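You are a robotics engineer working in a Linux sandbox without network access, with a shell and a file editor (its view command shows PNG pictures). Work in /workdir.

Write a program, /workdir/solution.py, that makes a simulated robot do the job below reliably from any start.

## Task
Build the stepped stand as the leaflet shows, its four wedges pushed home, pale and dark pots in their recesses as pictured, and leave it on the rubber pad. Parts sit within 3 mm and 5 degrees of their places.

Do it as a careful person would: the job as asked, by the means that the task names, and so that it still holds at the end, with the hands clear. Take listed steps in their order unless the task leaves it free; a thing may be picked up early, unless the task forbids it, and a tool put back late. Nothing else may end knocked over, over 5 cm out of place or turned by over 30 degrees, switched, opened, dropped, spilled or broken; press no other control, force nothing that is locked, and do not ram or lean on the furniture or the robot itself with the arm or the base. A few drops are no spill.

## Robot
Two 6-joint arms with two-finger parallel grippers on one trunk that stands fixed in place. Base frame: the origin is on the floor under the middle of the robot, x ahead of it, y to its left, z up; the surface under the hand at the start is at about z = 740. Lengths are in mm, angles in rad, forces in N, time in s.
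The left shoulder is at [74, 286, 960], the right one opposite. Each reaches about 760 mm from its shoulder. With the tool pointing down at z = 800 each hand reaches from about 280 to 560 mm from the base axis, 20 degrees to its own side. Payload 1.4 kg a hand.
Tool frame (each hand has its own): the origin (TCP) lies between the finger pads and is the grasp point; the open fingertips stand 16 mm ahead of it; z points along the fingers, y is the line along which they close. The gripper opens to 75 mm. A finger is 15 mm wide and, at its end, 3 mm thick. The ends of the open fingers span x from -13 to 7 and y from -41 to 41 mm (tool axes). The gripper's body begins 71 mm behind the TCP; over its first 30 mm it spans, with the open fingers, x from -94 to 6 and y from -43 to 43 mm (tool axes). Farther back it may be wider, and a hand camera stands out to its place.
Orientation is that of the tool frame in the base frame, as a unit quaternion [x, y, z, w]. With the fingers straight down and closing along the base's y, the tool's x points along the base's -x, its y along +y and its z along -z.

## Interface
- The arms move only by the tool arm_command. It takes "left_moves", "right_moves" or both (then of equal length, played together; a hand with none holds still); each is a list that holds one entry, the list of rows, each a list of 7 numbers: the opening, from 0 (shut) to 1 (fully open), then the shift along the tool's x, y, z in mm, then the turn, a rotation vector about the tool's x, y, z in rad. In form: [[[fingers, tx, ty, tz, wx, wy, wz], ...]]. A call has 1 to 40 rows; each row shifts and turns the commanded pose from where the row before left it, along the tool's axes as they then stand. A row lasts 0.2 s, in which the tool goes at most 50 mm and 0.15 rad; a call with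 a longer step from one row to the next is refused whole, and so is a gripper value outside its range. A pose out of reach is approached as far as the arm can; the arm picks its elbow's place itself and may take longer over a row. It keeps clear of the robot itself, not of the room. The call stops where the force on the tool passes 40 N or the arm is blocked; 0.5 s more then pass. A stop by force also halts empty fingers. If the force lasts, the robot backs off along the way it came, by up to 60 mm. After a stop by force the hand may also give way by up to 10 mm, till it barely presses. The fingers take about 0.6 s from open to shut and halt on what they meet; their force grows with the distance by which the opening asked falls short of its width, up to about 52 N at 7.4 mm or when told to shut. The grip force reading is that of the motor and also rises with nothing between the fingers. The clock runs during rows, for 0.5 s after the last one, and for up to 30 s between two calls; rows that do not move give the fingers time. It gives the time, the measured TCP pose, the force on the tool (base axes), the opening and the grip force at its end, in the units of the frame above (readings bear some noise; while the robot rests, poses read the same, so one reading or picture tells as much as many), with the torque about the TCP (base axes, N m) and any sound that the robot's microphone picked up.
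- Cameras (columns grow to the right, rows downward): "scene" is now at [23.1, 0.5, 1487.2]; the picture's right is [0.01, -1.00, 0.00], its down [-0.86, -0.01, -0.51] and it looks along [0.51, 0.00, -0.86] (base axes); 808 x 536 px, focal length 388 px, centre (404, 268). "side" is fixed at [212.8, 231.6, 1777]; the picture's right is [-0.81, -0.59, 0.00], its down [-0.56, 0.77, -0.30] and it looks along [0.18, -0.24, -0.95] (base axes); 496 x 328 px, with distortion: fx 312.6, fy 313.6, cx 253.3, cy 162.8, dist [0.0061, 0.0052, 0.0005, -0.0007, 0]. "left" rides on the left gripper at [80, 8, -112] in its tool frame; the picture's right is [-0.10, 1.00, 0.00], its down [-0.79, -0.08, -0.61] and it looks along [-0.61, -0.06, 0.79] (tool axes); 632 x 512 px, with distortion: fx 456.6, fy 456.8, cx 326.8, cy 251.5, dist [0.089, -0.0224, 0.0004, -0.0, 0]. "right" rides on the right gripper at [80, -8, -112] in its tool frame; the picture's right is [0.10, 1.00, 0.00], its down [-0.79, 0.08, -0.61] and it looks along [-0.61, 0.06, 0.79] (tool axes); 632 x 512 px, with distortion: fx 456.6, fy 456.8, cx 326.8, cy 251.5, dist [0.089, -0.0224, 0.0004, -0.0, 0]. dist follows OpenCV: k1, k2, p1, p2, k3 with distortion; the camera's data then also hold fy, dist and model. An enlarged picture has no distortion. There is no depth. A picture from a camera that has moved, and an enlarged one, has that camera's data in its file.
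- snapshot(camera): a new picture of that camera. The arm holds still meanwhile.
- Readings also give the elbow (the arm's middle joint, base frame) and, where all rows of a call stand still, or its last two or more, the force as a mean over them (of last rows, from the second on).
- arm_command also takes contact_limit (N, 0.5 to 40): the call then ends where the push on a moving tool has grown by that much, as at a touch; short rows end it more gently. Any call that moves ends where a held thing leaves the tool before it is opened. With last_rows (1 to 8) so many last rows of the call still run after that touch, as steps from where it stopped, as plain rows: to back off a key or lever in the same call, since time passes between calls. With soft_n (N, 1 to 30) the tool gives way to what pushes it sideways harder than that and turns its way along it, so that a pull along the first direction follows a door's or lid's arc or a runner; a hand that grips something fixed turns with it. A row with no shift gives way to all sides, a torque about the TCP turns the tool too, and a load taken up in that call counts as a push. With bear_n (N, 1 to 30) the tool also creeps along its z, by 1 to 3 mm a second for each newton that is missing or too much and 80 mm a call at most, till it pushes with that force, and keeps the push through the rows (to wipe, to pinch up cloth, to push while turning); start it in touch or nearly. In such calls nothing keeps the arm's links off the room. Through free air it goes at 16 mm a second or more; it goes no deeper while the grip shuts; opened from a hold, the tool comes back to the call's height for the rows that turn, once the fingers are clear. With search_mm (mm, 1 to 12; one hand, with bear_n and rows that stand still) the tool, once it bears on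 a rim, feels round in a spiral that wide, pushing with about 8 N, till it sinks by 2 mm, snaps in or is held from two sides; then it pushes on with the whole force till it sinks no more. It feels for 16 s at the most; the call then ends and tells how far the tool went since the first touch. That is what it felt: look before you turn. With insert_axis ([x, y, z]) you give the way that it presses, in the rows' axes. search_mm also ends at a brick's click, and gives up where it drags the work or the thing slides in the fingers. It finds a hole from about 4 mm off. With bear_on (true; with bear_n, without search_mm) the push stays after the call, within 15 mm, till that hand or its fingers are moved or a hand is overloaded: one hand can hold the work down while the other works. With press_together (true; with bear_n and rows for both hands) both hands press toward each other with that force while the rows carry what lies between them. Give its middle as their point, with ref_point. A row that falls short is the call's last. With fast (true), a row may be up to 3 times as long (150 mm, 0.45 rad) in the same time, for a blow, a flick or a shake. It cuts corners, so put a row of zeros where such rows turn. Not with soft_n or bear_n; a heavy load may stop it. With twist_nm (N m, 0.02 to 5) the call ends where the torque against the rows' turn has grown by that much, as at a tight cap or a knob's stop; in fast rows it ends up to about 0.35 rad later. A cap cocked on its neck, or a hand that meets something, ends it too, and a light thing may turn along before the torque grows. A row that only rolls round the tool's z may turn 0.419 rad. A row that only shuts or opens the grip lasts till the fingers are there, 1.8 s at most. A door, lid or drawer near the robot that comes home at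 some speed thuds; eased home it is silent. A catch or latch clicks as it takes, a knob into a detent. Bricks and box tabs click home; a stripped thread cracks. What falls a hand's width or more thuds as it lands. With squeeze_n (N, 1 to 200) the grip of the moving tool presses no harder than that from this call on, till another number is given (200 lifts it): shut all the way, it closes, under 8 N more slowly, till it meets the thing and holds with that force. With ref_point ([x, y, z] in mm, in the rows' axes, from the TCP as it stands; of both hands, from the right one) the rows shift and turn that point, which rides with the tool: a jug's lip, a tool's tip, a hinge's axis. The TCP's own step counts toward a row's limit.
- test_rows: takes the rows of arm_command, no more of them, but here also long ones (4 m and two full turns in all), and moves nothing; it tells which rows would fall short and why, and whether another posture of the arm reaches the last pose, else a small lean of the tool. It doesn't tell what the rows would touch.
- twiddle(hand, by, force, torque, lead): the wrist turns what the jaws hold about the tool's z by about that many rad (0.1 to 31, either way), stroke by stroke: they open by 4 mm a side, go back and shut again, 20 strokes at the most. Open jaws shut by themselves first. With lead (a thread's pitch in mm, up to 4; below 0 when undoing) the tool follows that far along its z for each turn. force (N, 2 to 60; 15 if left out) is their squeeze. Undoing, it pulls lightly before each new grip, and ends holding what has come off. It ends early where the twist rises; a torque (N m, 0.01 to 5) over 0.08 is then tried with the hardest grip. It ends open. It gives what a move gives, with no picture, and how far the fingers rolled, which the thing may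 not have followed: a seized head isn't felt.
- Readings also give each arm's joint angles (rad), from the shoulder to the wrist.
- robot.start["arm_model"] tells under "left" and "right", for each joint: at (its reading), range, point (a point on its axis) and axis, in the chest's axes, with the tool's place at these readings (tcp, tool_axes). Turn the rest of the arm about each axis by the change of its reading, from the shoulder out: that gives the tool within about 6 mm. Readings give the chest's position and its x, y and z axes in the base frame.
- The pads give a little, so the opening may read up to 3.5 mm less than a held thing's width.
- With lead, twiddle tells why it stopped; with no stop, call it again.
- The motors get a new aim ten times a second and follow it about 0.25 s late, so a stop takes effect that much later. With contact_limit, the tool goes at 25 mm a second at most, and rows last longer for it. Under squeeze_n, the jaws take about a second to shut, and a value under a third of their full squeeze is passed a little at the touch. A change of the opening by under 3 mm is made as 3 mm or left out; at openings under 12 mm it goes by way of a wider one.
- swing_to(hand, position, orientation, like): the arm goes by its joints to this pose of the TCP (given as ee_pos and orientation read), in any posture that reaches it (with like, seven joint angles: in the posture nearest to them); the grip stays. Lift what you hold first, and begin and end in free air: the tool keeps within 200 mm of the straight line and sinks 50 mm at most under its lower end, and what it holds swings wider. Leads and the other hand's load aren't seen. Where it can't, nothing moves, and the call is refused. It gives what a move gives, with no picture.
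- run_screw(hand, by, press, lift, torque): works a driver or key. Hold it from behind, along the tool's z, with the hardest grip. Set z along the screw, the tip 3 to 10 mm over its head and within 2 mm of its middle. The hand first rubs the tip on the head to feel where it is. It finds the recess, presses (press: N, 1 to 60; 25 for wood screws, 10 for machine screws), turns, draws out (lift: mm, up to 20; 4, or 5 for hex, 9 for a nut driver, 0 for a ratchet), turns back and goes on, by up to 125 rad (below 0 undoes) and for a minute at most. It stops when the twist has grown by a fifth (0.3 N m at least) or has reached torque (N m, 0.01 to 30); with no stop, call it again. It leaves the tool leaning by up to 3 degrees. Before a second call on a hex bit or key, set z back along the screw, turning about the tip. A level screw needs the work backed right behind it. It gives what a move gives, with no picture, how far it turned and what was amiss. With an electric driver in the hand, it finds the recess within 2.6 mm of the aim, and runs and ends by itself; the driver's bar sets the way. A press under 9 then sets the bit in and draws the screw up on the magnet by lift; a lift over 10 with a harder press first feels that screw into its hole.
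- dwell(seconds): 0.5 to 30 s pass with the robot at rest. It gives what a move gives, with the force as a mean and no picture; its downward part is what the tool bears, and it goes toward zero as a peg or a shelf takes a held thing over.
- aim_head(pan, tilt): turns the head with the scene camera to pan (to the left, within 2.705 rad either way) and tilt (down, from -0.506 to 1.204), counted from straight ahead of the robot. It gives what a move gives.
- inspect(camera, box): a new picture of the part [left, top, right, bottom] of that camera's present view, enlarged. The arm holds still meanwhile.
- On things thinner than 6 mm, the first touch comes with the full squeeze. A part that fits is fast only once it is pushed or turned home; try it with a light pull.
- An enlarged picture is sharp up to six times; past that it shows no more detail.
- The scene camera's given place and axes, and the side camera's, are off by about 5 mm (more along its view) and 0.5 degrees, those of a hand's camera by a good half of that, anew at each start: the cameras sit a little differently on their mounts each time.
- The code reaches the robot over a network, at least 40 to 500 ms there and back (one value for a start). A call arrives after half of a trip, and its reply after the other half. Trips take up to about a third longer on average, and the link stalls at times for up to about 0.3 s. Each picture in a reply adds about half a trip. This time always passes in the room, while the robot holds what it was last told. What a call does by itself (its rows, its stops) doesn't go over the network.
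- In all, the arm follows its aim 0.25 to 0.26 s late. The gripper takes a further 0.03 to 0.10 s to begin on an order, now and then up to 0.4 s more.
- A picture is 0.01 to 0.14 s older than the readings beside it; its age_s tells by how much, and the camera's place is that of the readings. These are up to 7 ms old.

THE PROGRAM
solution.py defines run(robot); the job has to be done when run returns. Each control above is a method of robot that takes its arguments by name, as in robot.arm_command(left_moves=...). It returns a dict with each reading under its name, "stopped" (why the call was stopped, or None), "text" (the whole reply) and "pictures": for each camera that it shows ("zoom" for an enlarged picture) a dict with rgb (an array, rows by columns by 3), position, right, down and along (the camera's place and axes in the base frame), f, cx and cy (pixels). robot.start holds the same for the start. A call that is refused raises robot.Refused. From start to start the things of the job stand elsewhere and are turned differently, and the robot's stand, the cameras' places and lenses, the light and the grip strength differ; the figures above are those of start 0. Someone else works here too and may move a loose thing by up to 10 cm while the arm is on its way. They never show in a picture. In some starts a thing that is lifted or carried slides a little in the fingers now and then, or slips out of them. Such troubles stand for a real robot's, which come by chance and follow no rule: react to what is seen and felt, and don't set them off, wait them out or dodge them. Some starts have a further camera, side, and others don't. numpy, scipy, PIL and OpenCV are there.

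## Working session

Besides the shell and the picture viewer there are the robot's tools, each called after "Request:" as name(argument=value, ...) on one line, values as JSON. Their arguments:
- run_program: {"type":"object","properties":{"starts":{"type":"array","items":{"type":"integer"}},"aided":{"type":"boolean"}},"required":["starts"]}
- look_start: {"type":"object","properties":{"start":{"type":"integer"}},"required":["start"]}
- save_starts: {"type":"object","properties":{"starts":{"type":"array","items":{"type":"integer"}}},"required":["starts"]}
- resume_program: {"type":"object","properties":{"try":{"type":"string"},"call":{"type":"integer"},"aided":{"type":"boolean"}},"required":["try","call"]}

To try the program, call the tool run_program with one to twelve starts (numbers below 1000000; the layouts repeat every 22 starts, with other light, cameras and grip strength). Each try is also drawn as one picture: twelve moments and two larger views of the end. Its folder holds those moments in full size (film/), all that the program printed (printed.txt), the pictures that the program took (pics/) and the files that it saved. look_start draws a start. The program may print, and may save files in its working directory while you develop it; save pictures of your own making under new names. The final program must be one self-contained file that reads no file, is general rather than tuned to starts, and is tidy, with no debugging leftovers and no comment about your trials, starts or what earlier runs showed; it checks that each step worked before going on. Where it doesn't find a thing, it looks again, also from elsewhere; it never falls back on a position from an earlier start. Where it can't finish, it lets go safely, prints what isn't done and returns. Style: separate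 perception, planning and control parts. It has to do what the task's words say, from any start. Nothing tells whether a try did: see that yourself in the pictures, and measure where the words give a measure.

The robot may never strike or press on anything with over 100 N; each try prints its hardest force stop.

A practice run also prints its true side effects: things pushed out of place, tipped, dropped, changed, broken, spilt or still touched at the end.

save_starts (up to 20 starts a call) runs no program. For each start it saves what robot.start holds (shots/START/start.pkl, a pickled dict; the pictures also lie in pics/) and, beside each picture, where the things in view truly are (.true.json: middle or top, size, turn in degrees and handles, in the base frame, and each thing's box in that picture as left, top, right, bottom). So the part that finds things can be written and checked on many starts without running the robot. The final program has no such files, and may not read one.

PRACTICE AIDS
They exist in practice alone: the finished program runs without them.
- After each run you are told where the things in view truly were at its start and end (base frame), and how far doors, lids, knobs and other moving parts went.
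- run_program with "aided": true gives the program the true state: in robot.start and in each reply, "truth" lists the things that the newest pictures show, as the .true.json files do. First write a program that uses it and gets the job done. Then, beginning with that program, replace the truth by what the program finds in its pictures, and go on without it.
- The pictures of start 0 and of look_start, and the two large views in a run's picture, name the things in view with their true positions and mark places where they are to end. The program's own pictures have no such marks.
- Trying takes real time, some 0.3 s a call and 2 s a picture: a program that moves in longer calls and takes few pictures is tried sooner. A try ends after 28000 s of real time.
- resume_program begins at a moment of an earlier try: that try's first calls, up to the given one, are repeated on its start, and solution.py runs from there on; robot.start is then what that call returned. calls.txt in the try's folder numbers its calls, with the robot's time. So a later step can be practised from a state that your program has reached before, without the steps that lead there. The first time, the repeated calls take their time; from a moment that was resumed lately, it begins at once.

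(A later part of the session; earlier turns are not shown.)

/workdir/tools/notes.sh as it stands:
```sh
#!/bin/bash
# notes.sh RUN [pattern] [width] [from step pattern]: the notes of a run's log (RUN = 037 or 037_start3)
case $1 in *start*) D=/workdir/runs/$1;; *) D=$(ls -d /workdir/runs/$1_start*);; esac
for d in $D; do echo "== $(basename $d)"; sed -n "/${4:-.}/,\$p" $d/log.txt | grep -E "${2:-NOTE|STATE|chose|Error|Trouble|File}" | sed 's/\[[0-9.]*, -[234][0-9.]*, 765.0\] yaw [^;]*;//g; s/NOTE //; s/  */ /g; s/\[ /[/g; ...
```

```bash
cd /workdir && sed -n 470,901p src/j_job.py
```

```text
        joint = Joint(place, 16, Z, (1.1, 2.4), tip, -board.T[:3, 1], push=(3, 3), enough=2)
        hands.insert(arm, joint, measure)
        for beyond in (3, 7, 12):
            arm.glide([hands.tool_for(arm, place(TENON + beyond, 0.3))], 0.15)
            measure()
            self.note("home", joint.depth(part), arm.force)
            if joint.depth(part) > TENON - 1.5:
                break
        arm.glide([hands.tool_for(arm, place(TENON + 2, 0, DROOP))], 0.15)
        measure()
        self.note("lowered", apply(inv(board.T), part.at(tip)), arm.force)
        hands.let_go(arm)
        self.used.append(part)

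    def second_board(self):
        if self.right.held is self.boards[0]:
            self.hands.let_go(self.right)
        self.hands.park(self.left)
        self.stand_board(self.right, self.boards[1], self.stand.T @ pose(Y * (TENON_END + 15)))
        self.hands.let_go(self.right)
        self.frame = [*self.boards, *sorted(self.world.of(STRETCHER), key=lambda b: b.T[0, 3])]

    def measure_tenons(self, arm, loose=0.15):
        """Finds the stretchers that hang in the first board; loose is how far they may have been raised, in degrees."""
        first, second, *stretchers = self.frame
        first.doubt, first.surprise = hinged(spread((0.3, 0.3, 0.1), (0.3, 0.05, 0.2)), -6 * Y), spread(1.5, 1)
        for part in stretchers:
            part.doubt = hinged(spread((0.2, 0.4, 0.05), (loose, 0.05, 0.2)), -Y * BOARD_Y)
            part.surprise = hinged(spread((0.6, 2, 0.1), (2 * loose, 0.1, 1.2)), -Y * BOARD_Y)
        free = [first, *stretchers] + [second] * (arm.held is second)
        if not self.eyes.look(arm, free, stretchers, corners_of(stretchers + [second])):
            raise Trouble("the stretchers can't be made out")

    def tenon_ends(self):
        return np.array([part.at((0, TENON_END, -6)) for part in self.frame[2:]])

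    def raise_tenons(self):
        """Tilts the first board back until the stretchers' free ends are higher than the second board's mortises."""
        hands, arm, (first, _, *stretchers) = self.hands, self.right, self.frame
        for part, x in zip(stretchers, MORTISE_X):
            part.parent, part.local = first, in_mortise(x, TENON, 0, DROOP)
        upright, tilt = standing(first.T), 5.0
        for _ in range(6):
            T = turned(upright, upright[:3, 0] * math.radians(tilt), apply(upright, -6 * Y))
            arm.glide([hands.tool_for(arm, shifted(T, -4 * Z))], 0.15)
            self.measure_tenons(arm)
            short = PAD_Z + 31 - self.tenon_ends()[:, 2].mean()
            self.note("tilt", tilt, P6(first.T), short, *[P6(p.local) for p in stretchers], TRUE("stretcher"))
            if short < 1.5:
                return
            tilt += min(4.5, short / 3.3)
        raise Trouble("the stretchers' ends don't rise")

    def thread_on(self):
        """The second board leans back, reaches under the tenons' ends with its mortises' lower edges, scoops them up
        and straightens over them."""
        hands, arm, second = self.hands, self.left, self.boards[1]
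        edges = np.array([(x, -6, MORTISE_Z - 7) for x in MORTISE_X])
        edge = edges.mean(0)

        def level():
            ends = self.tenon_ends()
            along = unit((ends[1] - ends[0]) * (1, 1, 0))
            return pose(ends.mean(0), np.array([along, np.cross(Z, along), Z]).T)

        def place(depth, up, lean, frame=None):
            return (level() if frame is None else frame) @ pose((0, -depth, up), rot(X * -math.radians(lean))) @ pose(-edge)

        def depths():
            return -apply(inv(level()), second.at(edges))[:, 1]

        self.hold(self.right, self.boards[0])
        self.hold(arm, second, [self.stand.T @ pose(Y * BOARD_Y), second.T @ pose(Z * 6, rot(X * -math.radians(SCOOP)))])
        self.raise_tenons()
        arm.bear()
        arm.glide([shifted(arm.tool.T, Z * 8)], 0.3)
        for reach in (1.9, 1.9, 1.2, 2.6, 1.9, 1.2, 2.6):
            hands.bring(arm, place(-5, -3.5, SCOOP), edge, 2.0)
            self.measure_tenons(arm)
            for _ in range(5):
                hands.bring(arm, place(reach, -3.5, SCOOP), edge, 0.7)
                self.measure_tenons(arm)
                miss = apply(inv(place(reach, -3.5, SCOOP)), second.at(edge)) - edge
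                self.note("reach", depths(), miss)
                if np.abs(depths() - reach).max() < 0.8 and np.abs(miss).max() < 1.6:
                    break
            frame = level()
            arm.glide([hands.tool_for(arm, place(*stage, frame)) for stage in
                       ((reach, 3.5, SCOOP), (5, 3.5, SCOOP / 2), (10, 2.5, 0), (16, 1.5, -1))], 0.1)
            self.measure_tenons(arm, 0.5)
            self.note("scooped", depths(), arm.force, TRUE("stretcher"), TRUE("board"))
            if depths().min() > 8:
                return
            arm.glide([hands.tool_for(arm, place(-6, 1.5, 0, frame))], 0.15)
            for part, x in zip(self.frame[2:], MORTISE_X):
                part.local = in_mortise(x, TENON, 0, DROOP)
        raise Trouble("the second board does not go onto the tenons")

    def close_frame(self):
        hands, left, right = self.hands, self.left, self.right
        first, second, *stretchers = self.frame
        left.glide([shifted(left.tool.T, -10 * first.T[:3, 1])], 0.15)
        upright = standing(first.T)
        right.glide([hands.tool_for(right, shifted(upright, -4 * Z))], 0.15)
        for part, x in zip(stretchers, MORTISE_X):
            part.local = in_mortise(x, TENON, 0, -0.5)
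        for beyond in (3, 7, 11, 15, 19):
            left.glide([hands.tool_for(left, upright @ pose((0, 2 * BOARD_Y - beyond, 1.5)))], 0.15)
            self.measure_tenons(left, 0.5)
            gape = self.spans(MORTISE_X, MORTISE_Z).max()
            self.note("spans", beyond, gape, P6(inv(first.T) @ second.T), left.force)
            if beyond > 7 and gape < 0.7:
                break
        if gape > 3:
            raise Trouble("the frame does not close")
        middle = between(first.T, second.T, 0.5)
        hands.let_go(left)
        hands.let_go(right)
        hands.park(left)
        hands.park(right)
        self.stand.T = standing(middle)
        self.watch()

    def slacken(self, amount=0.3):
        """Allows for the stand having been nudged, and for the play of its joints."""
        plays = [spread((1, 1, 0.01), (0.01, 0.01, 0.5))] + [spread((0.3, 1, 0.1), (0.5, 0.02, 0.5))] * 2 \
            + [spread((0.4, 1, 0.1), (0.02, 1, 0.3))] * 2
        for body, play in zip([self.stand, *self.frame], plays):
            body.doubt, body.surprise = amount ** 2 * play, 9 * play
        return [self.stand, *self.frame]

    def fit_frame(self, view, start):
        """Fits the frame to a view, beginning from its parts' due places at a pose; tells how clearly the boards show."""
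        eyes, self.stand.T = self.eyes, start
        for part, place in zip(self.frame, FRAME_PLACES):
            part.parent, part.local = self.stand, pose(place)
        rough = eyes.fit([view], self.frame, self.slacken(2.0))
        for board in self.boards:
            if not eyes.confirms(rough, board, 0.65):
                board.doubt = hinged(spread((1, 3, 0.1), (2.2, 0.02, 2)), Z * MORTISE_Z)
                alone = eyes.fit([view], [board], [board])
                if not eyes.confirms(alone, board, rough.support(board)[1]):
                    alone.undo()
        fit = eyes.fit([view], self.frame, self.slacken(0.5))
        fit.keep()
        self.note("watch", P6(self.stand.T), *["%s %.2f" % (P6(part.local), fit.support(part)[1]) for part in self.boards])
        return [fit.support(board)[1] for board in self.boards]

    def watch(self):
        """Measures the frame afresh, searching the pad for it if need be, and then what lies across it."""
        eyes, starts = self.eyes, [self.stand.T]
        view = eyes.scene_view(corners_of(self.frame))
        if min(self.fit_frame(view, self.stand.T)) < 0.55:
            low, high = self.around(-220, 220)
            view = eyes.scene_view(block(*zip(low, high), (PAD_Z, PAD_Z + 60)))
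            likely = Overhead([view], low, high).candidates(FRAME, pose(Z * PAD_Z), np.radians(range(-40, 41, 2)), 6, 12)
            self.fit_frame(view, max(starts + [T for _, T in likely], key=lambda T: sum(self.fit_frame(view, T))))
            view = eyes.scene_view(corners_of(self.frame))
            self.fit_frame(view, self.stand.T)
        across = [part for part in self.used if part.shape in (SHELF, SIGN)]
        for part, x, z in zip(across, (*STEP_X, POST_X), (*STEP_Z, SLOT_Z - NOTCH_DEPTH)):
            part.T, part.doubt = self.bridge(x, z, (0, 0)), spread((0.6, 0.6, 0.1), (0.05, 0.2, 0.3))
        if across:
            eyes.fit([view], across, across).keep()

    def spans(self, xs, zs):
        """How much farther apart than is due the boards are at some of their points."""
        first, second = self.boards
        return apply(inv(first.T) @ second.T, [(x, 0, z) for x, z in np.broadcast(xs, zs)])[:, 1] - 2 * BOARD_Y

    def strain_boards(self, press, turn):
        """Both hands take the boards so far inward of their places and turn their tops outward by so many degrees."""
        hands, arms = self.hands, (self.right, self.left)
        try:
            for arm, board in zip(arms, self.boards):
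                self.hold(arm, board)
            for share, arm in itertools.product((0.3, 0.65, 1), arms):
                joint = pose((0, arm.sign * (BOARD_Y - share * press), MORTISE_Z), rot(X * -arm.sign * math.radians(share * turn)))
                arm.glide([hands.tool_for(arm, self.stand.T @ joint @ pose(-Z * MORTISE_Z))], 0.15)
        finally:
            for arm in arms:
                if arm.held:
                    hands.let_go(arm)
        self.make_way()
        self.watch()

    def square_frame(self):
        """Sets boards upright that the wedges have left leaning together, too close for the shelves."""
        self.make_way()
        self.watch()
        for turn in (1.2, 2.4, 3.6):
            self.note("narrow", self.spans(STEP_X, STEP_Z))
            if (self.spans(STEP_X, STEP_Z) > (-0.9, -1.6, -2.4)).all():
                return
            self.strain_boards(0, turn)

    # -- the wedges

    def find_wedges(self):
        eyes, world = self.eyes, self.world
        low, high = self.around((-170, -450), (380, -120))
        self.review(POT)

        def search(views):
            for holder in eyes.search(views, low, high, "wedge holder", WEDGE_HOLDER, pose(Z * TABLE_Z), range(-12, 13, 2)):
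                wedges = [Body("wedge", WEDGE, holder.T @ pose((0, y, 5)), doubt=spread((1, 0.5, 0.05), 1))
                          for y in (51, 17, -17, -51)]
                fit = eyes.fit(views, [holder, *wedges], wedges)
                if sum(eyes.confirms(fit, wedge) for wedge in wedges) >= 2:
                    fit.keep()
                    world.fixtures.append(holder)
                    world.parts += wedges
                    return True

        if not self.seek(low, high, search):
            raise Trouble("the wedges are not to be seen")

    def wedge_joints(self, side, index):
        """The mouth of a slot and the rest of it. A wedge starts close to the board and goes on along the slot's outer
        end, clear of the mortise's floor."""
        stretcher = self.frame[2 + index]

        def path(depth):
            tilt = np.interp(depth, (3, 8, 13, 17), (4.7, 4.0, 4.0, WEDGE_TAPER + 0.7))
            out = SLOT_END - 6 - max(depth, 0) * math.tan(math.radians(tilt + WEDGE_TAPER)) - np.interp(depth, (3, 8), (2.6, 0))
            R = rot(X * -side * math.radians(tilt)) @ np.array([-side * Y, side * X, Z]).T
            return stretcher.T @ pose((0, side * out, 6 - depth), R)

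        across, along = stretcher.T[:3, :2].T
        mouth = Joint(path, 6, across, (0.7, 2.2), push=(10, 10), rock=(3, 0), lee=-side * along, enough=2,
                      overrun=WEDGE_HOME + 2, tight=True)
        rest = Joint(path, WEDGE_HOME, across, mouth.play, push=(12, 12), aside=side * along, enough=1.8, tight=True)
        return mouth, rest

    def wedge(self, side, index):
        hands, stretcher, arm = self.hands, self.frame[2 + index], self.left if side > 0 else self.right

        def gape():
            return max(0, *self.spans(MORTISE_X[index], (MORTISE_Z, STEP_Z[0])))

        def hover():
            return shifted(joint.path(-14), (4 + gape()) * joint.aside)

        def measure():
            hands.measure(arm, self.slacken(), apply(joint.path(0), 2 * WEDGE.corners))

        self.make_way()
        self.review(POT)
        self.watch()
        part = max(self.loose(WEDGE), key=lambda b: (bool(b.parent), b.T[1, 3]))
        for press in (4, 8):
            self.note("gape", gape())
            if gape() > 4 and not part.parent:
                self.strain_boards(press, 0)
        mouth, joint = self.wedge_joints(side, index)
        started = part.parent is self.stand
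        if started:
            part.T = joint.path(joint.depth(part))
            hands.take(arm, part, arm.grasp, spread(0.7, (0.5, 2, 0.5)))
        else:
            self.fetch(arm, [part], blind_wedge_grasps() if (side, index) == (-1, 1) else wedge_grasps(),
                       [hover(), shifted(joint.path(WEDGE_HOME), gape() * joint.aside)],
                       self.world.of(WEDGE_HOLDER) + [stretcher], spread((1, 1, 0.1), 1.5))
            hands.carry(arm, hover, measure)
        try:
            if not started:
                hands.insert(arm, mouth, measure)
            for vigour, lack in ((1.0, 0.3), (1.4, 0.8), (1.8, 1.8), (2.2, 0)):
                hands.drive(arm, joint, vigour=vigour)
                measure()
                self.note("driven", joint.depth(part), joint.miss(part), TRUE(part.name))
                if joint.depth(part) > WEDGE_HOME - lack:
                    break
        except Trouble:
            self.watch()
            if not mouth.holds(part):    # once the slot holds the wedge, drawing it out would lift the frame
                raise
        if not mouth.holds(part):
            raise Trouble("the wedge is not in its slot")
        self.leave(arm, joint, self.stand, joint.depth(part), Z * 25 + Y * side * 10)

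    # -- shelves, sign and pots

    def bridge(self, x, z, depths, side=0):
        """The pose of a part that lies across the boards, so far under the same point of each. It is true to the board on
        one side, or midway."""
        ends = np.array([board.at((x, 0, z)) - Z * depth for board, depth in zip(self.boards, depths)])
        across = unit(ends[1] - ends[0])
        ahead = unit(np.cross(across, Z))
        spare = (ends[1] - ends[0]) / 2 - BOARD_Y * across
        return pose(ends.mean(0) + side * spare, np.array([ahead, across, np.cross(ahead, across)]).T)

    def end_joints(self, x, z, play, rock=None, enough=1.5):
        """A part goes onto one board and then draws that along till it fits the other, as the two may lean."""
        across = self.stand.T[:3, 1]
        return (Joint(lambda depth: self.bridge(x, z, (depth - 9, depth), 1), 5.5, across, play, Y * BOARD_Y, push=(0, 0),
                      rock=rock, enough=2),
                Joint(lambda depth: self.bridge(x, z, (depth, max(depth, 5.5)), -1), 10, across, play, -Y * BOARD_Y,
                      rock=rock, enough=enough))

    def leave(self, arm, joint, bearer, depth=None, way=Z * HOVER):
        """Lets a part go, at home or at the given depth, and makes sure that it sits in its joint."""
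        part = arm.held
        self.hands.let_go(arm, bearer, way)
        part.T = joint.path(joint.home if depth is None else depth)
        part.doubt, part.surprise = spread(1, 0.7), spread(3, 4)
        seen = self.eyes.look(arm, [part, *self.slacken()[:1]], [], corners_of([part]), [part], 0.25)
        self.note("left", part.name, bool(seen), joint.depth(part), P6(inv(joint.path(joint.home)) @ part.T), TRUE(part.name))
        if not seen and self.eyes.misses(self.eyes.scene_view(corners_of([part])), part, 0.3):
            part.attach(None)
            raise Lost(part)
        if not joint.seats(part):
            raise Trouble("the %s does not sit in its place" % part.name)
        self.used.append(part)

    def shelf(self, level):
        hands, arm, x, z = self.hands, self.left, STEP_X[level], STEP_Z[level] + 10
        if level == 0 and not arm.held:
            self.square_frame()
        self.review(SHELF)
        first, second = self.end_joints(x, z, (0.9, 3.0), rock=(2.8, 0.7))

        def hover():
            return self.bridge(x - 6, z, (-14, -10))

        def measure():
            hands.measure(arm, self.slacken()[:3], corners_of([arm.held]))

        self.fetch(arm, self.loose(SHELF), shelf_grasps(), [hover(), first.path(-5), second.path(10)])
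        hands.carry(arm, hover, measure)
        hands.insert(arm, first, measure)
        hands.insert(arm, second, measure)
        self.leave(arm, second, self.stand)

    def sign(self):
        hands, part = self.hands, self.world.of(SIGN)[0]
        self.make_way()
        self.watch()
        forks = Joint(lambda depth: self.bridge(POST_X, SLOT_Z + 22, (depth, depth)), 16, self.stand.T[:3, 0], (1.5, 4),
                      push=(0, 0), enough=4)
        first, second = self.end_joints(POST_X, SLOT_Z, (1.0, 3), enough=2)

        def measure():
            hands.measure(arm, self.slacken()[:3], corners_of([part]))

        def fitness(arm):
            grasp = hands.choose(arm, part, sign_grasps(arm.sign), later)
            return grasp.merit + 2 * arm.sign if grasp else -np.inf

        later = [forks.path(-12), first.path(-5), second.path(NOTCH_DEPTH)]
        arm = next((arm for arm in self.rig.arms if arm.held), None) or max(self.rig.arms, key=fitness)
        self.fetch(arm, [part], sign_grasps(arm.sign), later, doubt=spread((1, 3, 0.1), (0.1, 2, 0.5)))
        hands.carry(arm, lambda: forks.path(-12), measure)
        for joint in (forks, first, second):
            hands.insert(arm, joint, measure)
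        self.leave(arm, second, self.stand)
        hands.park(arm)

    def sort_pots(self):
        self.review(POT)
        pots = self.world.of(POT)
        view = self.eyes.scene_view(corners_of(pots))
        pots.sort(key=lambda part: self.eyes.shade(view, part))
        self.note("shades", *[self.eyes.shade(view, part) for part in pots])
        self.pale = pots[3:]

    def pot(self, level, side):
        hands, arm = self.hands, self.right
        shelf = sorted(self.world.of(SHELF), key=lambda b: b.T[2, 3])[level]
        joint = Joint(lambda depth: shelf.T @ pose((0, side * RECESS_Y, 10 - depth)), 4.5, self.stand.T[:3, 1], (1.6, 2.4),
                      push=(0, 1), rock=(2.5, 2.5), enough=0.8)
        later = [joint.path(-10), joint.path(joint.home)]

        def measure():
            hands.measure(arm, self.slacken()[:1])

        self.make_way()
        self.watch()
        self.review(POT)
        self.fetch(arm, [b for b in self.loose(POT) if (b in self.pale) == (PALE_SIDE[level] == side)], pot_grasps(), later)
        hands.carry(arm, lambda: joint.path(-12) @ pose(-4 * X), measure)
        hands.insert(arm, joint, measure)
        self.leave(arm, joint, shelf)

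    def inspect(self):
        """Looks the finished stand over."""
        self.make_way()
        self.watch()
        view = self.eyes.scene_view(corners_of(self.frame + self.used))
        amiss = [part.name for part in self.used if self.eyes.misses(view, part, 0.3)]
        if amiss:
            raise Trouble("not to be seen in place: " + ", ".join(amiss))

    def note(self, *values):
        pass

    # -- the whole

    def steps(self):
        """The steps in the leaflet's order, each after the name of what it does."""
        return [("finding the kit", step) for step in (self.start_up, self.survey, self.warm_up)] \
            + [("the first board", self.first_board)] \
            + [("the stretchers", self.stretcher, x) for x in MORTISE_X[::-1]] \
            + [("the second board", step) for step in (self.second_board, self.thread_on, self.close_frame)] \
            + [("the wedges", self.find_wedges)] \
            + [("the wedges", self.wedge, side, index) for index in (0, 1) for side in (-1, 1)] \
            + [("the shelves", self.shelf, level) for level in range(3)] \
            + [("the sign", self.sign), ("the pots", self.sort_pots)] \
            + [("the pots", self.pot, level, side) for level in range(3) for side in (1, -1)] \
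            + [("the last check", self.inspect)]

    def give_up(self, reason, undone):
        print("Stopped: %s. Not done: %s." % (reason, ", ".join(dict.fromkeys(undone))))
        for arm in self.rig.arms:
            with contextlib.suppress(Trouble):
                if arm.held:
                    self.hands.lay_aside(arm)
                if self.world.pad:
                    self.hands.park(arm)

    def run(self, first=0):
        steps = self.steps()
        for self.done, (_, *step) in list(enumerate(steps))[first:]:
            try:
                self.attempt(*step)
            except Trouble as trouble:
                return self.give_up(trouble, [name for name, *_ in steps[self.done:]])
        print("The stand is built.")


def run(robot):
    Job(robot).run()
```

```bash
cd /workdir && cat src/i_hands.py
```

```text
# ---------------------------------------------------------------- control: taking, carrying and letting go

PINCH = np.array([-1.0, 0.0, 11.0])
HOVER = 45.0


class Grasp:
    """A pose of the tool in a part's frame: the fingertips pinch over a point and reach down to its level. The faces
    that they meet may slope; the hand may be tipped or turned against them, and they come round as it closes. All that
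    may be given in another frame that the part bears."""

    def __init__(self, point, front, width, lean, tip=0.0, merit=0.0, spare=14.0, slope=0.0, turn=0.0, frame=np.eye(4)):
        T = hand_pose((0, 0, 0), rot(Z * math.radians(turn)) @ front, lean, slope + tip)
        self.width, self.opening, self.merit = width, min(width + spare, Arm.STROKE), merit
        self.axis, self.point = (frame @ hand_pose((0, 0, 0), front, 0, slope))[:3, 1], apply(frame, point)
        lowest = min(apply(T @ local, shape.solids[0])[:, 2].min() for shape, local in finger_poses(self.opening))
        self.T = frame @ shifted(T, np.subtract(point, (*apply(T, PINCH)[:2], lowest)))
        self.closed = turned(self.T, np.cross(self.T[:3, 1], self.axis), apply(self.T, PINCH))


class Joint:
    """How a part goes into its place."""

    def __init__(self, path, home, across, play, point=(0, 0, 0), way=-Z, push=(0, 1.5), rock=None, aside=0.0, lee=0.0,
                 enough=1.5, overrun=np.inf, tight=False):
        self.path, self.home, self.way = path, home, way    # its pose at each depth, its last depth, its direction
        self.point, self.across, self.play = point, across, play    # what enters, the tight way, play that and the other way
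        self.push, self.aside = push, aside    # the forces to enter and to go home; the side to keep to meanwhile
        self.lee = lee    # a shift that leads away from the rim
        self.rock = rock    # the sideways forces, the tight and the other way, with which it may be rocked
        self.tight = tight    # whether it resists from the mouth on, as a rim does
        self.entered = min(0.5 * home, 3.0 if tight else 6.0)    # the depth that is past the rim
        self.enough, self.overrun = enough, overrun    # what may lack at home, and how much deeper it can seem to be

    def depth(self, part):
        return (part.at(self.point) - apply(self.path(0), self.point)) @ self.way

    def miss(self, part):
        return part.at(self.point) - apply(self.path(self.depth(part)), self.point)

    def holds(self, part):
        """Whether a part is past the rim, and not beside the joint."""
        return self.entered < self.depth(part) < self.home + self.overrun and np.linalg.norm(self.miss(part)) < 9

    def reached(self, part, slack=0.0):
        return self.depth(part) > self.home - self.enough - slack

    def seats(self, part):
        """Whether a part that has been let go sits well enough."""
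        proud = (apply(self.path(self.home), part.shape.corners) - part.at(part.shape.corners)) @ self.way
        return -7 < proud.mean() < self.enough + 1.2 and proud.max() < self.enough + 2.5 and np.linalg.norm(self.miss(part)) < 4.5


class Hands:
    """Moves of the arms that are planned round the room and checked by the cameras."""

    def __init__(self, rig, world, eyes):
        self.rig, self.world, self.eyes = rig, world, eyes

    def planner(self, arm, ignore=(), opening=None):
        return Planner(arm, self.world, [a for a in self.rig.arms if a is not arm], ignore, opening)

    def travel(self, arm, T, ignore=()):
        route = self.planner(arm, ignore).route(T)
        arm.lead = 0.5 * arm.lead
        arm.glide(route, 0.8 if arm.held else 1.0)
        arm.settle(T, 4.0)

    def carry(self, arm, place, measure):
        """Takes the held part to the pose that place() gives, and measures it before it sinks in among other things."""
        self.travel(arm, self.planner(arm).clear_above(self.tool_for(arm, place())))
        measure()
        if np.linalg.norm(gap(arm.held.T, place())[0]) > 8:
            arm.move(self.tool_for(arm, place()), 4.0)
            measure()

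    def withdraw(self, arm):
        """Stops pressing and rises clear."""
        arm.relax()
        if arm.held:
            arm.bear()
        arm.glide([self.planner(arm).clear_above(arm.tool.T)], 0.4)

    def rest_pose(self, arm):
        if arm.sign > 0:
            return hand_pose((300, 400, 1000), X, 15)
        return hand_pose((290, self.world.pad.T[1, 3] - 350, 1015), X, 15)

    def park(self, arm):
        if np.linalg.norm(gap(arm.tool.T, self.rest_pose(arm))[0]) > 30:
            self.travel(arm, self.rest_pose(arm))

    def choose(self, arm, part, grasps, later=(), ignore=(), turnable=True):
        """The best grasp that can be taken where the part is and kept at its later poses, or None. A part that looks
        the same from several sides is renamed to suit."""
        now, then = self.planner(arm, ignore), self.planner(arm, [part, *ignore])
        best, top, start = None, -np.inf, part.T
        for grasp in sorted(grasps, key=lambda g: -g.merit):
            if grasp.merit + Planner.EASY <= top:
                break
            now.opening = then.opening = grasp.opening
            kept = None
            for symmetry in part.shape.symmetries[:None if turnable else 1]:
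                ease = now.ease([shifted(start @ symmetry @ grasp.T, Z * up) for up in (3, HOVER)])
                if ease > 0 and grasp.merit + ease > top:
                    kept = then.ease([T @ grasp.closed for T in later]) if kept is None else kept
                    if kept > 0 and grasp.merit + min(ease, kept) > top:
                        best, top, part.T = grasp, grasp.merit + min(ease, kept), start @ symmetry
        return best

    def sight(self, arm, part, hidden=False):
        """Measures a part with the hand's camera, where the fingers may hide it, and makes sure that those about it have
        not been moved."""
        if not self.eyes.look(arm, [part], [] if hidden else [part], expect=[part]):
            raise Lost(part)
        for other in self.eyes.absent:
            if self.eyes.misses(self.eyes.scene_view(corners_of([other])), other):
                raise Lost(other)

    def approach(self, arm, part, grasp, doubt):
        """Sets the open fingers to a grasp, finding the part again from close by."""
        arm.order = grasp.opening
        self.travel(arm, self.planner(arm).clear_above(shifted(part.T @ grasp.T, Z * HOVER)))
        part.doubt, part.surprise = doubt, 6 * doubt
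        self.sight(arm, part, hidden=part.parent is not None)
        arm.move(shifted(part.T @ grasp.T, Z * 16), 1.5)
        part.doubt = part.doubt + 0.1 * doubt
        self.sight(arm, part, hidden=True)
        arm.move(shifted(part.T @ grasp.T, Z * 2.5), 1.5)
        arm.move(part.T @ grasp.T, 0.9, PINCH)

    def slide(self, arm, part, grasp, T, pinch):
        """Moves a flat part over the table to a pose, pinched or only with the fingertips behind it."""
        self.approach(arm, part, grasp, ON_TABLE)
        slack = T[:3, 0] * (0 if pinch else 8)
        if pinch:
            arm.set_fingers(0)
        arm.glide([shifted(T @ grasp.T, -slack)], 0.25)
        if pinch:
            arm.set_fingers(grasp.opening)
        arm.glide([T @ grasp.T, shifted(T @ grasp.T, Z * HOVER)], 0.5)
        part.T, part.doubt = T, 2 * ON_TABLE
        self.sight(arm, part)

    def take(self, arm, part, grasp, doubt=ON_TABLE):
        """Closes the fingers on a part."""
        self.approach(arm, part, grasp, doubt)
        arm.set_fingers(0)
        if not grasp.width - 4.5 < arm.opening < grasp.width + 3:
            arm.set_fingers(grasp.opening)
            arm.retreat(Z * HOVER)
            raise Trouble("the fingers have missed the %s" % part.name) if part.parent else Lost(part)
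        arm.held, arm.grip_width, arm.grasp, arm.source = part, arm.opening, grasp, part.T
        part.attach(arm.tool)
        across = part.local[:3, :3] @ grasp.axis
        part.local = turned(part.local, np.cross(across, Y * np.sign(across[1])), PINCH)
        part.local = shifted(part.local, -Y * apply(part.local, grasp.point)[1])
        part.surprise = hinged(along(spread((4, 0.5, 4), (1.2, 6, 1.2)), part.local), apply(inv(part.local), PINCH))
        part.doubt = spread(0.4, 0.6) + 0.02 * part.surprise

    def lift(self, arm, height):
        arm.bear()
        arm.retreat(Z * height, 0.03, 0.4)
        self.measure(arm)

    def measure(self, arm, others=(), scene=None):
        """Finds the held part in the hand, and other bodies with it. A wedge is too thin for its size to tell its distance
        from the hand's camera; only the scene camera can."""
        part, usual, before = arm.held, arm.held.surprise, arm.held.local
        sight = unit(apply(before, part.shape.middle) - arm.camera.local[:3, 3])
        if part.shape is WEDGE and scene is not None:
            way = np.r_[sight @ before[:3, :3], 0, 0, 0]
            part.doubt = part.doubt + 2 * np.outer(way, way)
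        for part.surprise, faintest in ((usual, 0.45), (6 * usual, 0.25)):
            fit = self.eyes.look(arm, [part, *others], [], scene, [part], faintest)
            if fit:
                break
            scene = corners_of([part]) if scene is None else scene
        part.surprise = usual
        if not fit:
            raise Trouble("the %s can't be made out in the hand" % part.name)
        moved = apply(part.local - before, part.shape.middle)
        ranged = any(self.eyes.confirms(fit, part, 0.6, 15, view) for view in fit.views[1:])
        if part.shape is WEDGE and not ranged and np.linalg.norm(moved) < 4.5:
            part.local = shifted(part.local, -(moved @ sight) * sight)

    def tool_for(self, arm, T):
        """The pose of the tool that gives the held part this pose."""
        return T @ inv(arm.held.local)

    def bring(self, arm, T, point=(0, 0, 0), within=0.8):
        """Takes the held part straight to a pose, most exactly at a point of it."""
        arm.move(self.tool_for(arm, T), within, apply(arm.held.local, point))

    def line_up(self, arm, joint, measure, offset):
        """Brings the held part to just before its opening, always the same way, so that the joints' friction repeats."""
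        for again in range(6):
            poses = [self.tool_for(arm, shifted(joint.path(depth), offset)) for depth in (-5, -5, -5, -3.8, -2.6, -1.6, -1.3, -1.3)]
            arm.play(poses)
            arm.correct(poses[-1])
            measure()
            miss, allowed = joint.miss(arm.held) - offset, 1 + 0.15 * again
            self.note("line", miss, joint.depth(arm.held))
            if (np.abs([miss @ joint.across, np.linalg.norm(miss)]) < 0.55 * allowed * np.array(joint.play)).all():
                return

    def drive(self, arm, joint, offset=0.0, vigour=1.0):
        """Slides the held part into its joint, pressing the harder the less it advances and keeping it from tilting."""
        part, force, twist = arm.held, 0.0, np.zeros(3)
        side = joint.aside * (joint.depth(part) < 0.75 * joint.home)
        for _ in range(30):
            before = joint.depth(part)
            aside = side * (force > 0) * min(1.5 * vigour ** 2 + 0.15 * force, 5)
            arm.effort = force * joint.way + aside, apply(part.local, joint.point)
            steps = (1, 2, 3, 4, 4) if force else (1.2, 2.4, 3.6, 4.8, 6, 6)
            poses = [shifted(joint.path(min(before + step, joint.home + 1)), offset) for step in steps]
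            bend = min(vigour, 1.5) * Arm.WRIST_GIVE * np.cross(arm.tool.T[:3, 2], force * joint.way)
            arm.play([self.tool_for(arm, turned(T, twist + bend, apply(T, joint.point))) for T in poses])
            depth = joint.depth(part)
            tilt = gap(part.T, joint.path(depth))[1] + bend
            twist = np.clip(0.8 * twist + 0.6 * tilt, -0.1, 0.1) * (force > 0)
            self.note("drive", force, depth, joint.miss(part), np.degrees(tilt), arm.force)
            if joint.tight and np.linalg.norm(joint.miss(part)) > 7 + 0.4 * force:
                arm.effort = None
                arm.play([arm.tool.T] * 2)
                raise Trouble("the %s has slid aside" % part.name)
            if depth < before + 2:
                most = vigour * joint.push[int(depth > 0.3 * joint.home)]
                if force >= most:
                    break
                force = min(most, force + max(3, force / 2))
        arm.effort = None
        arm.play([self.tool_for(arm, joint.path(joint.depth(part) - 0.3 * force))] * 4)

    def rock(self, arm, joint):
        """Rocks the held part sideways, more and more, under a light push, so that what rests on a rim slips in."""
        part, rows = arm.held, np.arange(1, 41)
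        ways = np.array([joint.across, np.cross(joint.way, joint.across)]) * np.c_[list(joint.rock)]
        circle = np.c_[np.cos(rows * math.pi / 7), np.sin(rows * math.pi / 7)]
        forces = 1.5 * joint.way + joint.lee + np.interp(rows, (0, 28, 36, 40), (0.3, 1, 1, 0))[:, None] * circle @ ways
        arm.play([self.tool_for(arm, joint.path(min(joint.depth(part) + 2, joint.home)))] * len(rows),
                 [(force, apply(part.local, joint.point)) for force in forces])
        self.note("rocked", joint.depth(part), joint.miss(part))

    def seat(self, arm, joint, measure, offset, vigour):
        """Drives the held part in and works it on from where it sticks, unless it gives way in the fingers; tells whether
        it is in its joint to stay."""
        part = arm.held
        self.drive(arm, joint, offset, vigour)
        measure()
        first = joint.depth(part)
        self.note("driven", first, TRUE(part.name))
        for vigour, least in ((1.45, -9), (1.9, min(-3, first - 1)), (2.4, first + 1)) if joint.tight else ((1.25, -9), (1.5, -9)):
            if joint.reached(part) or joint.depth(part) < (least if joint.rock else joint.entered):
                break
            if joint.rock and not (joint.tight and joint.holds(part)):
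                self.rock(arm, joint)
            self.drive(arm, joint, 0, vigour)
            measure()
            self.note("driven again", joint.depth(part), joint.miss(part), TRUE(part.name))
        return joint.holds(part) and (not joint.rock or joint.reached(part, 0.7))

    def insert(self, arm, joint, measure):
        """Lines the held part up by sight and pushes it home; where it stays on the rim, tries again a little aside."""
        self.bring(arm, joint.path(-5), joint.point, 2.0)
        tries = (0, 1), (0, 1.2), (1, 1.2), (-1, 1.2), (2, 1.2), (-2, 1.2), (0, 1.5), (1, 1.5), (-1, 1.5)
        for side, vigour in tries[:4 if joint.rock else None]:
            offset = 1.2 * side * joint.play[0] * joint.across + (vigour > 1) * joint.lee
            self.line_up(arm, joint, measure, offset)
            if self.seat(arm, joint, measure, offset, vigour):
                return
            if joint.depth(arm.held) > joint.entered:
                arm.retreat(-joint.way * (joint.depth(arm.held) + 4))
            self.bring(arm, joint.path(-6), joint.point, 2.5)
        raise Trouble("the %s does not go into its place" % arm.held.name)

    def set_down(self, arm, T):
        """Sets the held part on a level surface, and lets it settle between the fingers."""
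        part = arm.held
        self.carry(arm, lambda: shifted(T, Z * 14), lambda: self.measure(arm))
        self.bring(arm, shifted(T, Z * 3))
        arm.load = None
        arm.glide([self.tool_for(arm, shifted(T, -Z * 2))], 0.1)
        self.let_go(arm, gently=True)
        part.T = pose((*part.T[:2, 3], T[2, 3]), rot(Z * yaw_of(part.T @ inv(T))) @ T[:3, :3])
        part.doubt = resting_doubt(T)
        self.sight(arm, part)

    def note(self, *values):
        pass

    def let_go(self, arm, parent=None, way=Z * HOVER, gently=False):
        part = arm.held
        arm.relax()
        part.attach(parent)
        arm.held, part.surprise = None, spread(2, 2)
        if gently:
            arm.set_fingers(arm.grasp.width + 5.5)
        arm.set_fingers(arm.grasp.opening)
        arm.retreat(way)

    def lay_aside(self, arm):
        """Frees a hand. What it holds aloft goes back to where it was taken or else down onto what is below."""
        def height():
            return corners_of([arm.held])[:, 2].min() - TABLE_Z

        with contextlib.suppress(Trouble):
            if height() > 12:
                self.withdraw(arm)
                self.set_down(arm, arm.source)
        if arm.held:
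            arm.sink(max(0, height() - 4))
            self.let_go(arm)

    def forget(self, arm):
        """Gives up a part that has left the hand; it has most likely dropped back into its place, or straight down."""
        part, arm.held = arm.held, None
        part.attach(None)
        arm.relax()
        arm.set_fingers(arm.grasp.opening)
        arm.retreat(Z * 20)
        if np.linalg.norm((part.T - arm.source)[:2, 3]) < 8:
            part.T = arm.source
        else:
            level = pose((*part.T[:2, 3], TABLE_Z - part.shape.low[2]), rot(Z * yaw_of(part.T)))
            part.T = bedded(part.shape, level, [self.world.pad])
```

```bash
cd /workdir && cat src/e_find.py && grep -n "WEDGE" src/c_shapes.py && sed -n 1,75p src/a_geom.py
```

```text
# ---------------------------------------------------------------- perception: searching the table for a shape

class Overhead:
    """The edges that some views show, laid onto level planes over a rectangle of the table."""

    STEP = 1.5

    def __init__(self, views, low, high):
        self.views, self.low = views, np.asarray(low, float)
        xs, ys = (np.arange(a, b, self.STEP) for a, b in zip(low, high))
        self.cells = np.stack(np.meshgrid(xs, ys, indexing="ij"), -1)
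        self.fields = {}

    def field(self, z):
        """Edge strength as a complex number whose angle is twice the direction across the edge."""
        if z not in self.fields:
            points = np.dstack([self.cells, np.full(self.cells.shape[:2], float(z))])
            field, finest = np.zeros(points.shape[:2], np.complex64), np.zeros(points.shape[:2])
            for view in self.views:
                pixels, depth = view.project(points)
                detail = np.where(view.shows(points, margin=8), view.focal[0] / np.maximum(depth, 1), 0)
                blur = max(0.3, 0.4 * self.STEP * detail.max())
                tones = view.sample(cv2.GaussianBlur(view.tones, (0, 0), blur), pixels)
                dx, dy = np.gradient(tones, axis=(0, 1))
                slope = dx + 1j * dy
                twice = slope.mean(2) ** 2 + 4 * (slope @ (1, -0.7, -0.3)) ** 2
                field = np.where(detail > finest, twice / (np.abs(twice) + 0.06 ** 2), field)
                finest = np.maximum(detail, finest)
            self.fields[z] = field.astype(np.complex64)
        return self.fields[z]

    def candidates(self, shape, rest, turns, count, apart):
        """The likeliest poses of a shape that rests like this, over the given turns about the vertical."""
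        points, tangents = shape.edges
        points, tangents = apply(rest, points), tangents @ rest[:3, :3].T
        eye = np.array([0, 0, 1e5])
        depth = first_hits(eye, points, [Body("", shape, rest)])[0]
        keep = (np.abs(tangents[:, 2]) < 0.3) & (depth > eye[2] - points[:, 2] - 1.5)
        keep = np.random.default_rng(0).permutation(np.flatnonzero(keep))[:160]
        points, weights = points[keep], tangents[keep, 1] ** 2 - tangents[keep, 0] ** 2
        levels = np.rint(points[:, 2] / 2).astype(int) * 2
        rim = int(np.linalg.norm(points[:, :2], axis=1).max() / self.STEP) + 2
        rows, columns = self.cells.shape[:2]
        best, best_turn = np.full((rows, columns), -1.0, np.float32), np.zeros((rows, columns))
        for turn in turns:
            offsets = np.rint((points @ rot(Z * turn).T)[:, :2] / self.STEP).astype(int) + rim
            score = np.zeros((rows, columns), np.float32)
            for z in np.unique(levels):
                along = np.pad((self.field(z) * np.complex64(np.exp(-2j * turn))).real, rim)
                for (i, j), weight in zip(offsets[levels == z], weights[levels == z]):
                    (np.add if weight > 0 else np.subtract)(score, along[i:i + rows, j:j + columns], out=score)
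            best_turn[score > best] = turn
            best = np.maximum(best, score)
        found = []
        for _ in range(count):
            at = np.unravel_index(best.argmax(), best.shape)
            found.append((float(best[at]) / len(points), pose((*self.cells[at], 0), rot(Z * best_turn[at])) @ rest))
            best[np.linalg.norm(self.cells - self.cells[at], axis=-1) < apart] = -1
        return found
117:WEDGE_TAPER, WEDGE_HOME, SLOT_END = 5.7, 18.5, 107.7
175:WEDGE = Shape(loft(((-6, 6), (-3.5, 3.5), 0), ((-10, 10), (-3.5, 3.5), 40)), RED_WOOD, 1.5, folds=2)
182:WEDGE_HOLDER = Shape([block((-18, 18), (-66, 66), (0, 18))])
import contextlib
import functools
import itertools
import math

import cv2
import numpy as np
from scipy.linalg import block_diag
from scipy.optimize import linprog
from scipy.sparse.csgraph import dijkstra
from scipy.spatial import ConvexHull
from scipy.spatial.distance import cdist
from scipy.spatial.transform import Rotation

X, Y, Z = np.eye(3)


def unit(v):
    v = np.asarray(v, float)
    return v / np.linalg.norm(v)


def rot(v):
    """Rotation matrix of a rotation vector."""
    return cv2.Rodrigues(np.asarray(v, float))[0]


def rotvec(R):
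    return Rotation.from_matrix(R[:3, :3]).as_rotvec()


def pose(p=(0, 0, 0), R=None):
    T = np.eye(4)
    T[:3, 3] = p
    if R is not None:
        T[:3, :3] = R
    return T


def inv(T):
    R = T[:3, :3].T
    return pose(-R @ T[:3, 3], R)


def apply(T, points):
    return np.asarray(points, float) @ T[:3, :3].T + T[:3, 3]


def shifted(T, d):
    """The pose moved by d in the outer frame."""
    return pose(T[:3, 3] + np.asarray(d, float), T[:3, :3])


def turned(T, w, about):
    """The pose turned by the rotation vector w about a point, both in the outer frame."""
    R = rot(w)
    return pose(about + R @ (T[:3, 3] - about), R @ T[:3, :3])


def gap(A, B):
    """Shift and turn, in the outer frame, that take pose A to pose B."""
    return B[:3, 3] - A[:3, 3], rotvec(B[:3, :3] @ A[:3, :3].T)


def between(A, B, s):
    d, w = gap(A, B)
    return pose(A[:3, 3] + s * d, rot(s * w) @ A[:3, :3])


def yaw_of(T):
    return math.atan2(T[1, 0], T[0, 0])


def wrap(a, period=2 * math.pi):
    return (a + period / 2) % period - period / 2
```

```bash
cd /workdir && cat tools/build.sh && tools/notes.sh 052_start63 "TROUBLE|found|STATE|Stopped" 170 | tail -14; ls runs 2>/dev/null | tail -3; grep -n "def spread" -A22 src/d_vision.py | head -50
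```

```text
#!/bin/sh
# build.sh [dev [extra files]] : solution.py from src (with the development harness if "dev")
cd /workdir
if [ "$1" = dev ]; then shift; cat src/*.py exp/state.py exp/debug.py "$@" > solution.py; else cat src/*.py > solution.py; fi
python3 -m py_compile solution.py && rm -rf __pycache__
[241 361s] STATE find_wedges step 9
[244 361s] STATE wedge -1 0 step 10
[313 458s] STATE wedge 1 0 step 11
[462 680s] STATE wedge -1 1 step 12
[553 813s] STATE wedge 1 1 step 13
[580 857s] TROUBLE the wedge went astray [414.6 -66.2 777.1] [-0.1 -1.9 0.3] [291, -169, 777] yaw 91.0 tilt 5 z [756, 798]; [289, 31, 779] yaw -89.0 tilt 5 z [758, 800]; 
[643 924s] found [506.6 24.6 747.4] [68.7 -70. -69.7]
[643 924s] TROUBLE the wedge can't be stood up
[648 930s] found None
[648 930s] TROUBLE the wedge can't be stood up
[653 938s] found None
[653 938s] TROUBLE the wedge can't be stood up
[658 945s] found None
[658 945s] TROUBLE the wedge can't be stood up
052_start74
052_start75
052_start76
5:def spread(shift, turn):
6-    """Covariance of a pose from standard deviations in mm and degrees along its own axes."""
7-    return np.diag(np.concatenate([np.broadcast_to(shift, 3), np.radians(np.broadcast_to(turn, 3))]).astype(float) ** 2)
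8-
9-
10-def along(doubt, T):
11-    """A covariance that is given along the outer axes, along those of a pose."""
12-    back = block_diag(*[T[:3, :3].T] * 2)
13-    return back @ doubt @ back.T
14-
15-
16-def hinged(doubt, point):
17-    """The same covariance with its turns taken about a point of the body."""
18-    lever = np.block([[np.eye(3), skew(point)], [np.zeros((3, 3)), np.eye(3)]])
19-    return lever @ doubt @ lever.T
20-
21-
22-class Body:
23-    """A rigid thing. Its pose is held relative to what carries it. Two covariances along its own axes tell how well
24-    that pose is known (doubt) and how far it goes off if the thing is disturbed (surprise)."""
25-
26-    def __init__(self, name, shape, local, parent=None, doubt=None):
27-        self.name, self.shape, self.local, self.parent = name, shape, local, parent
```

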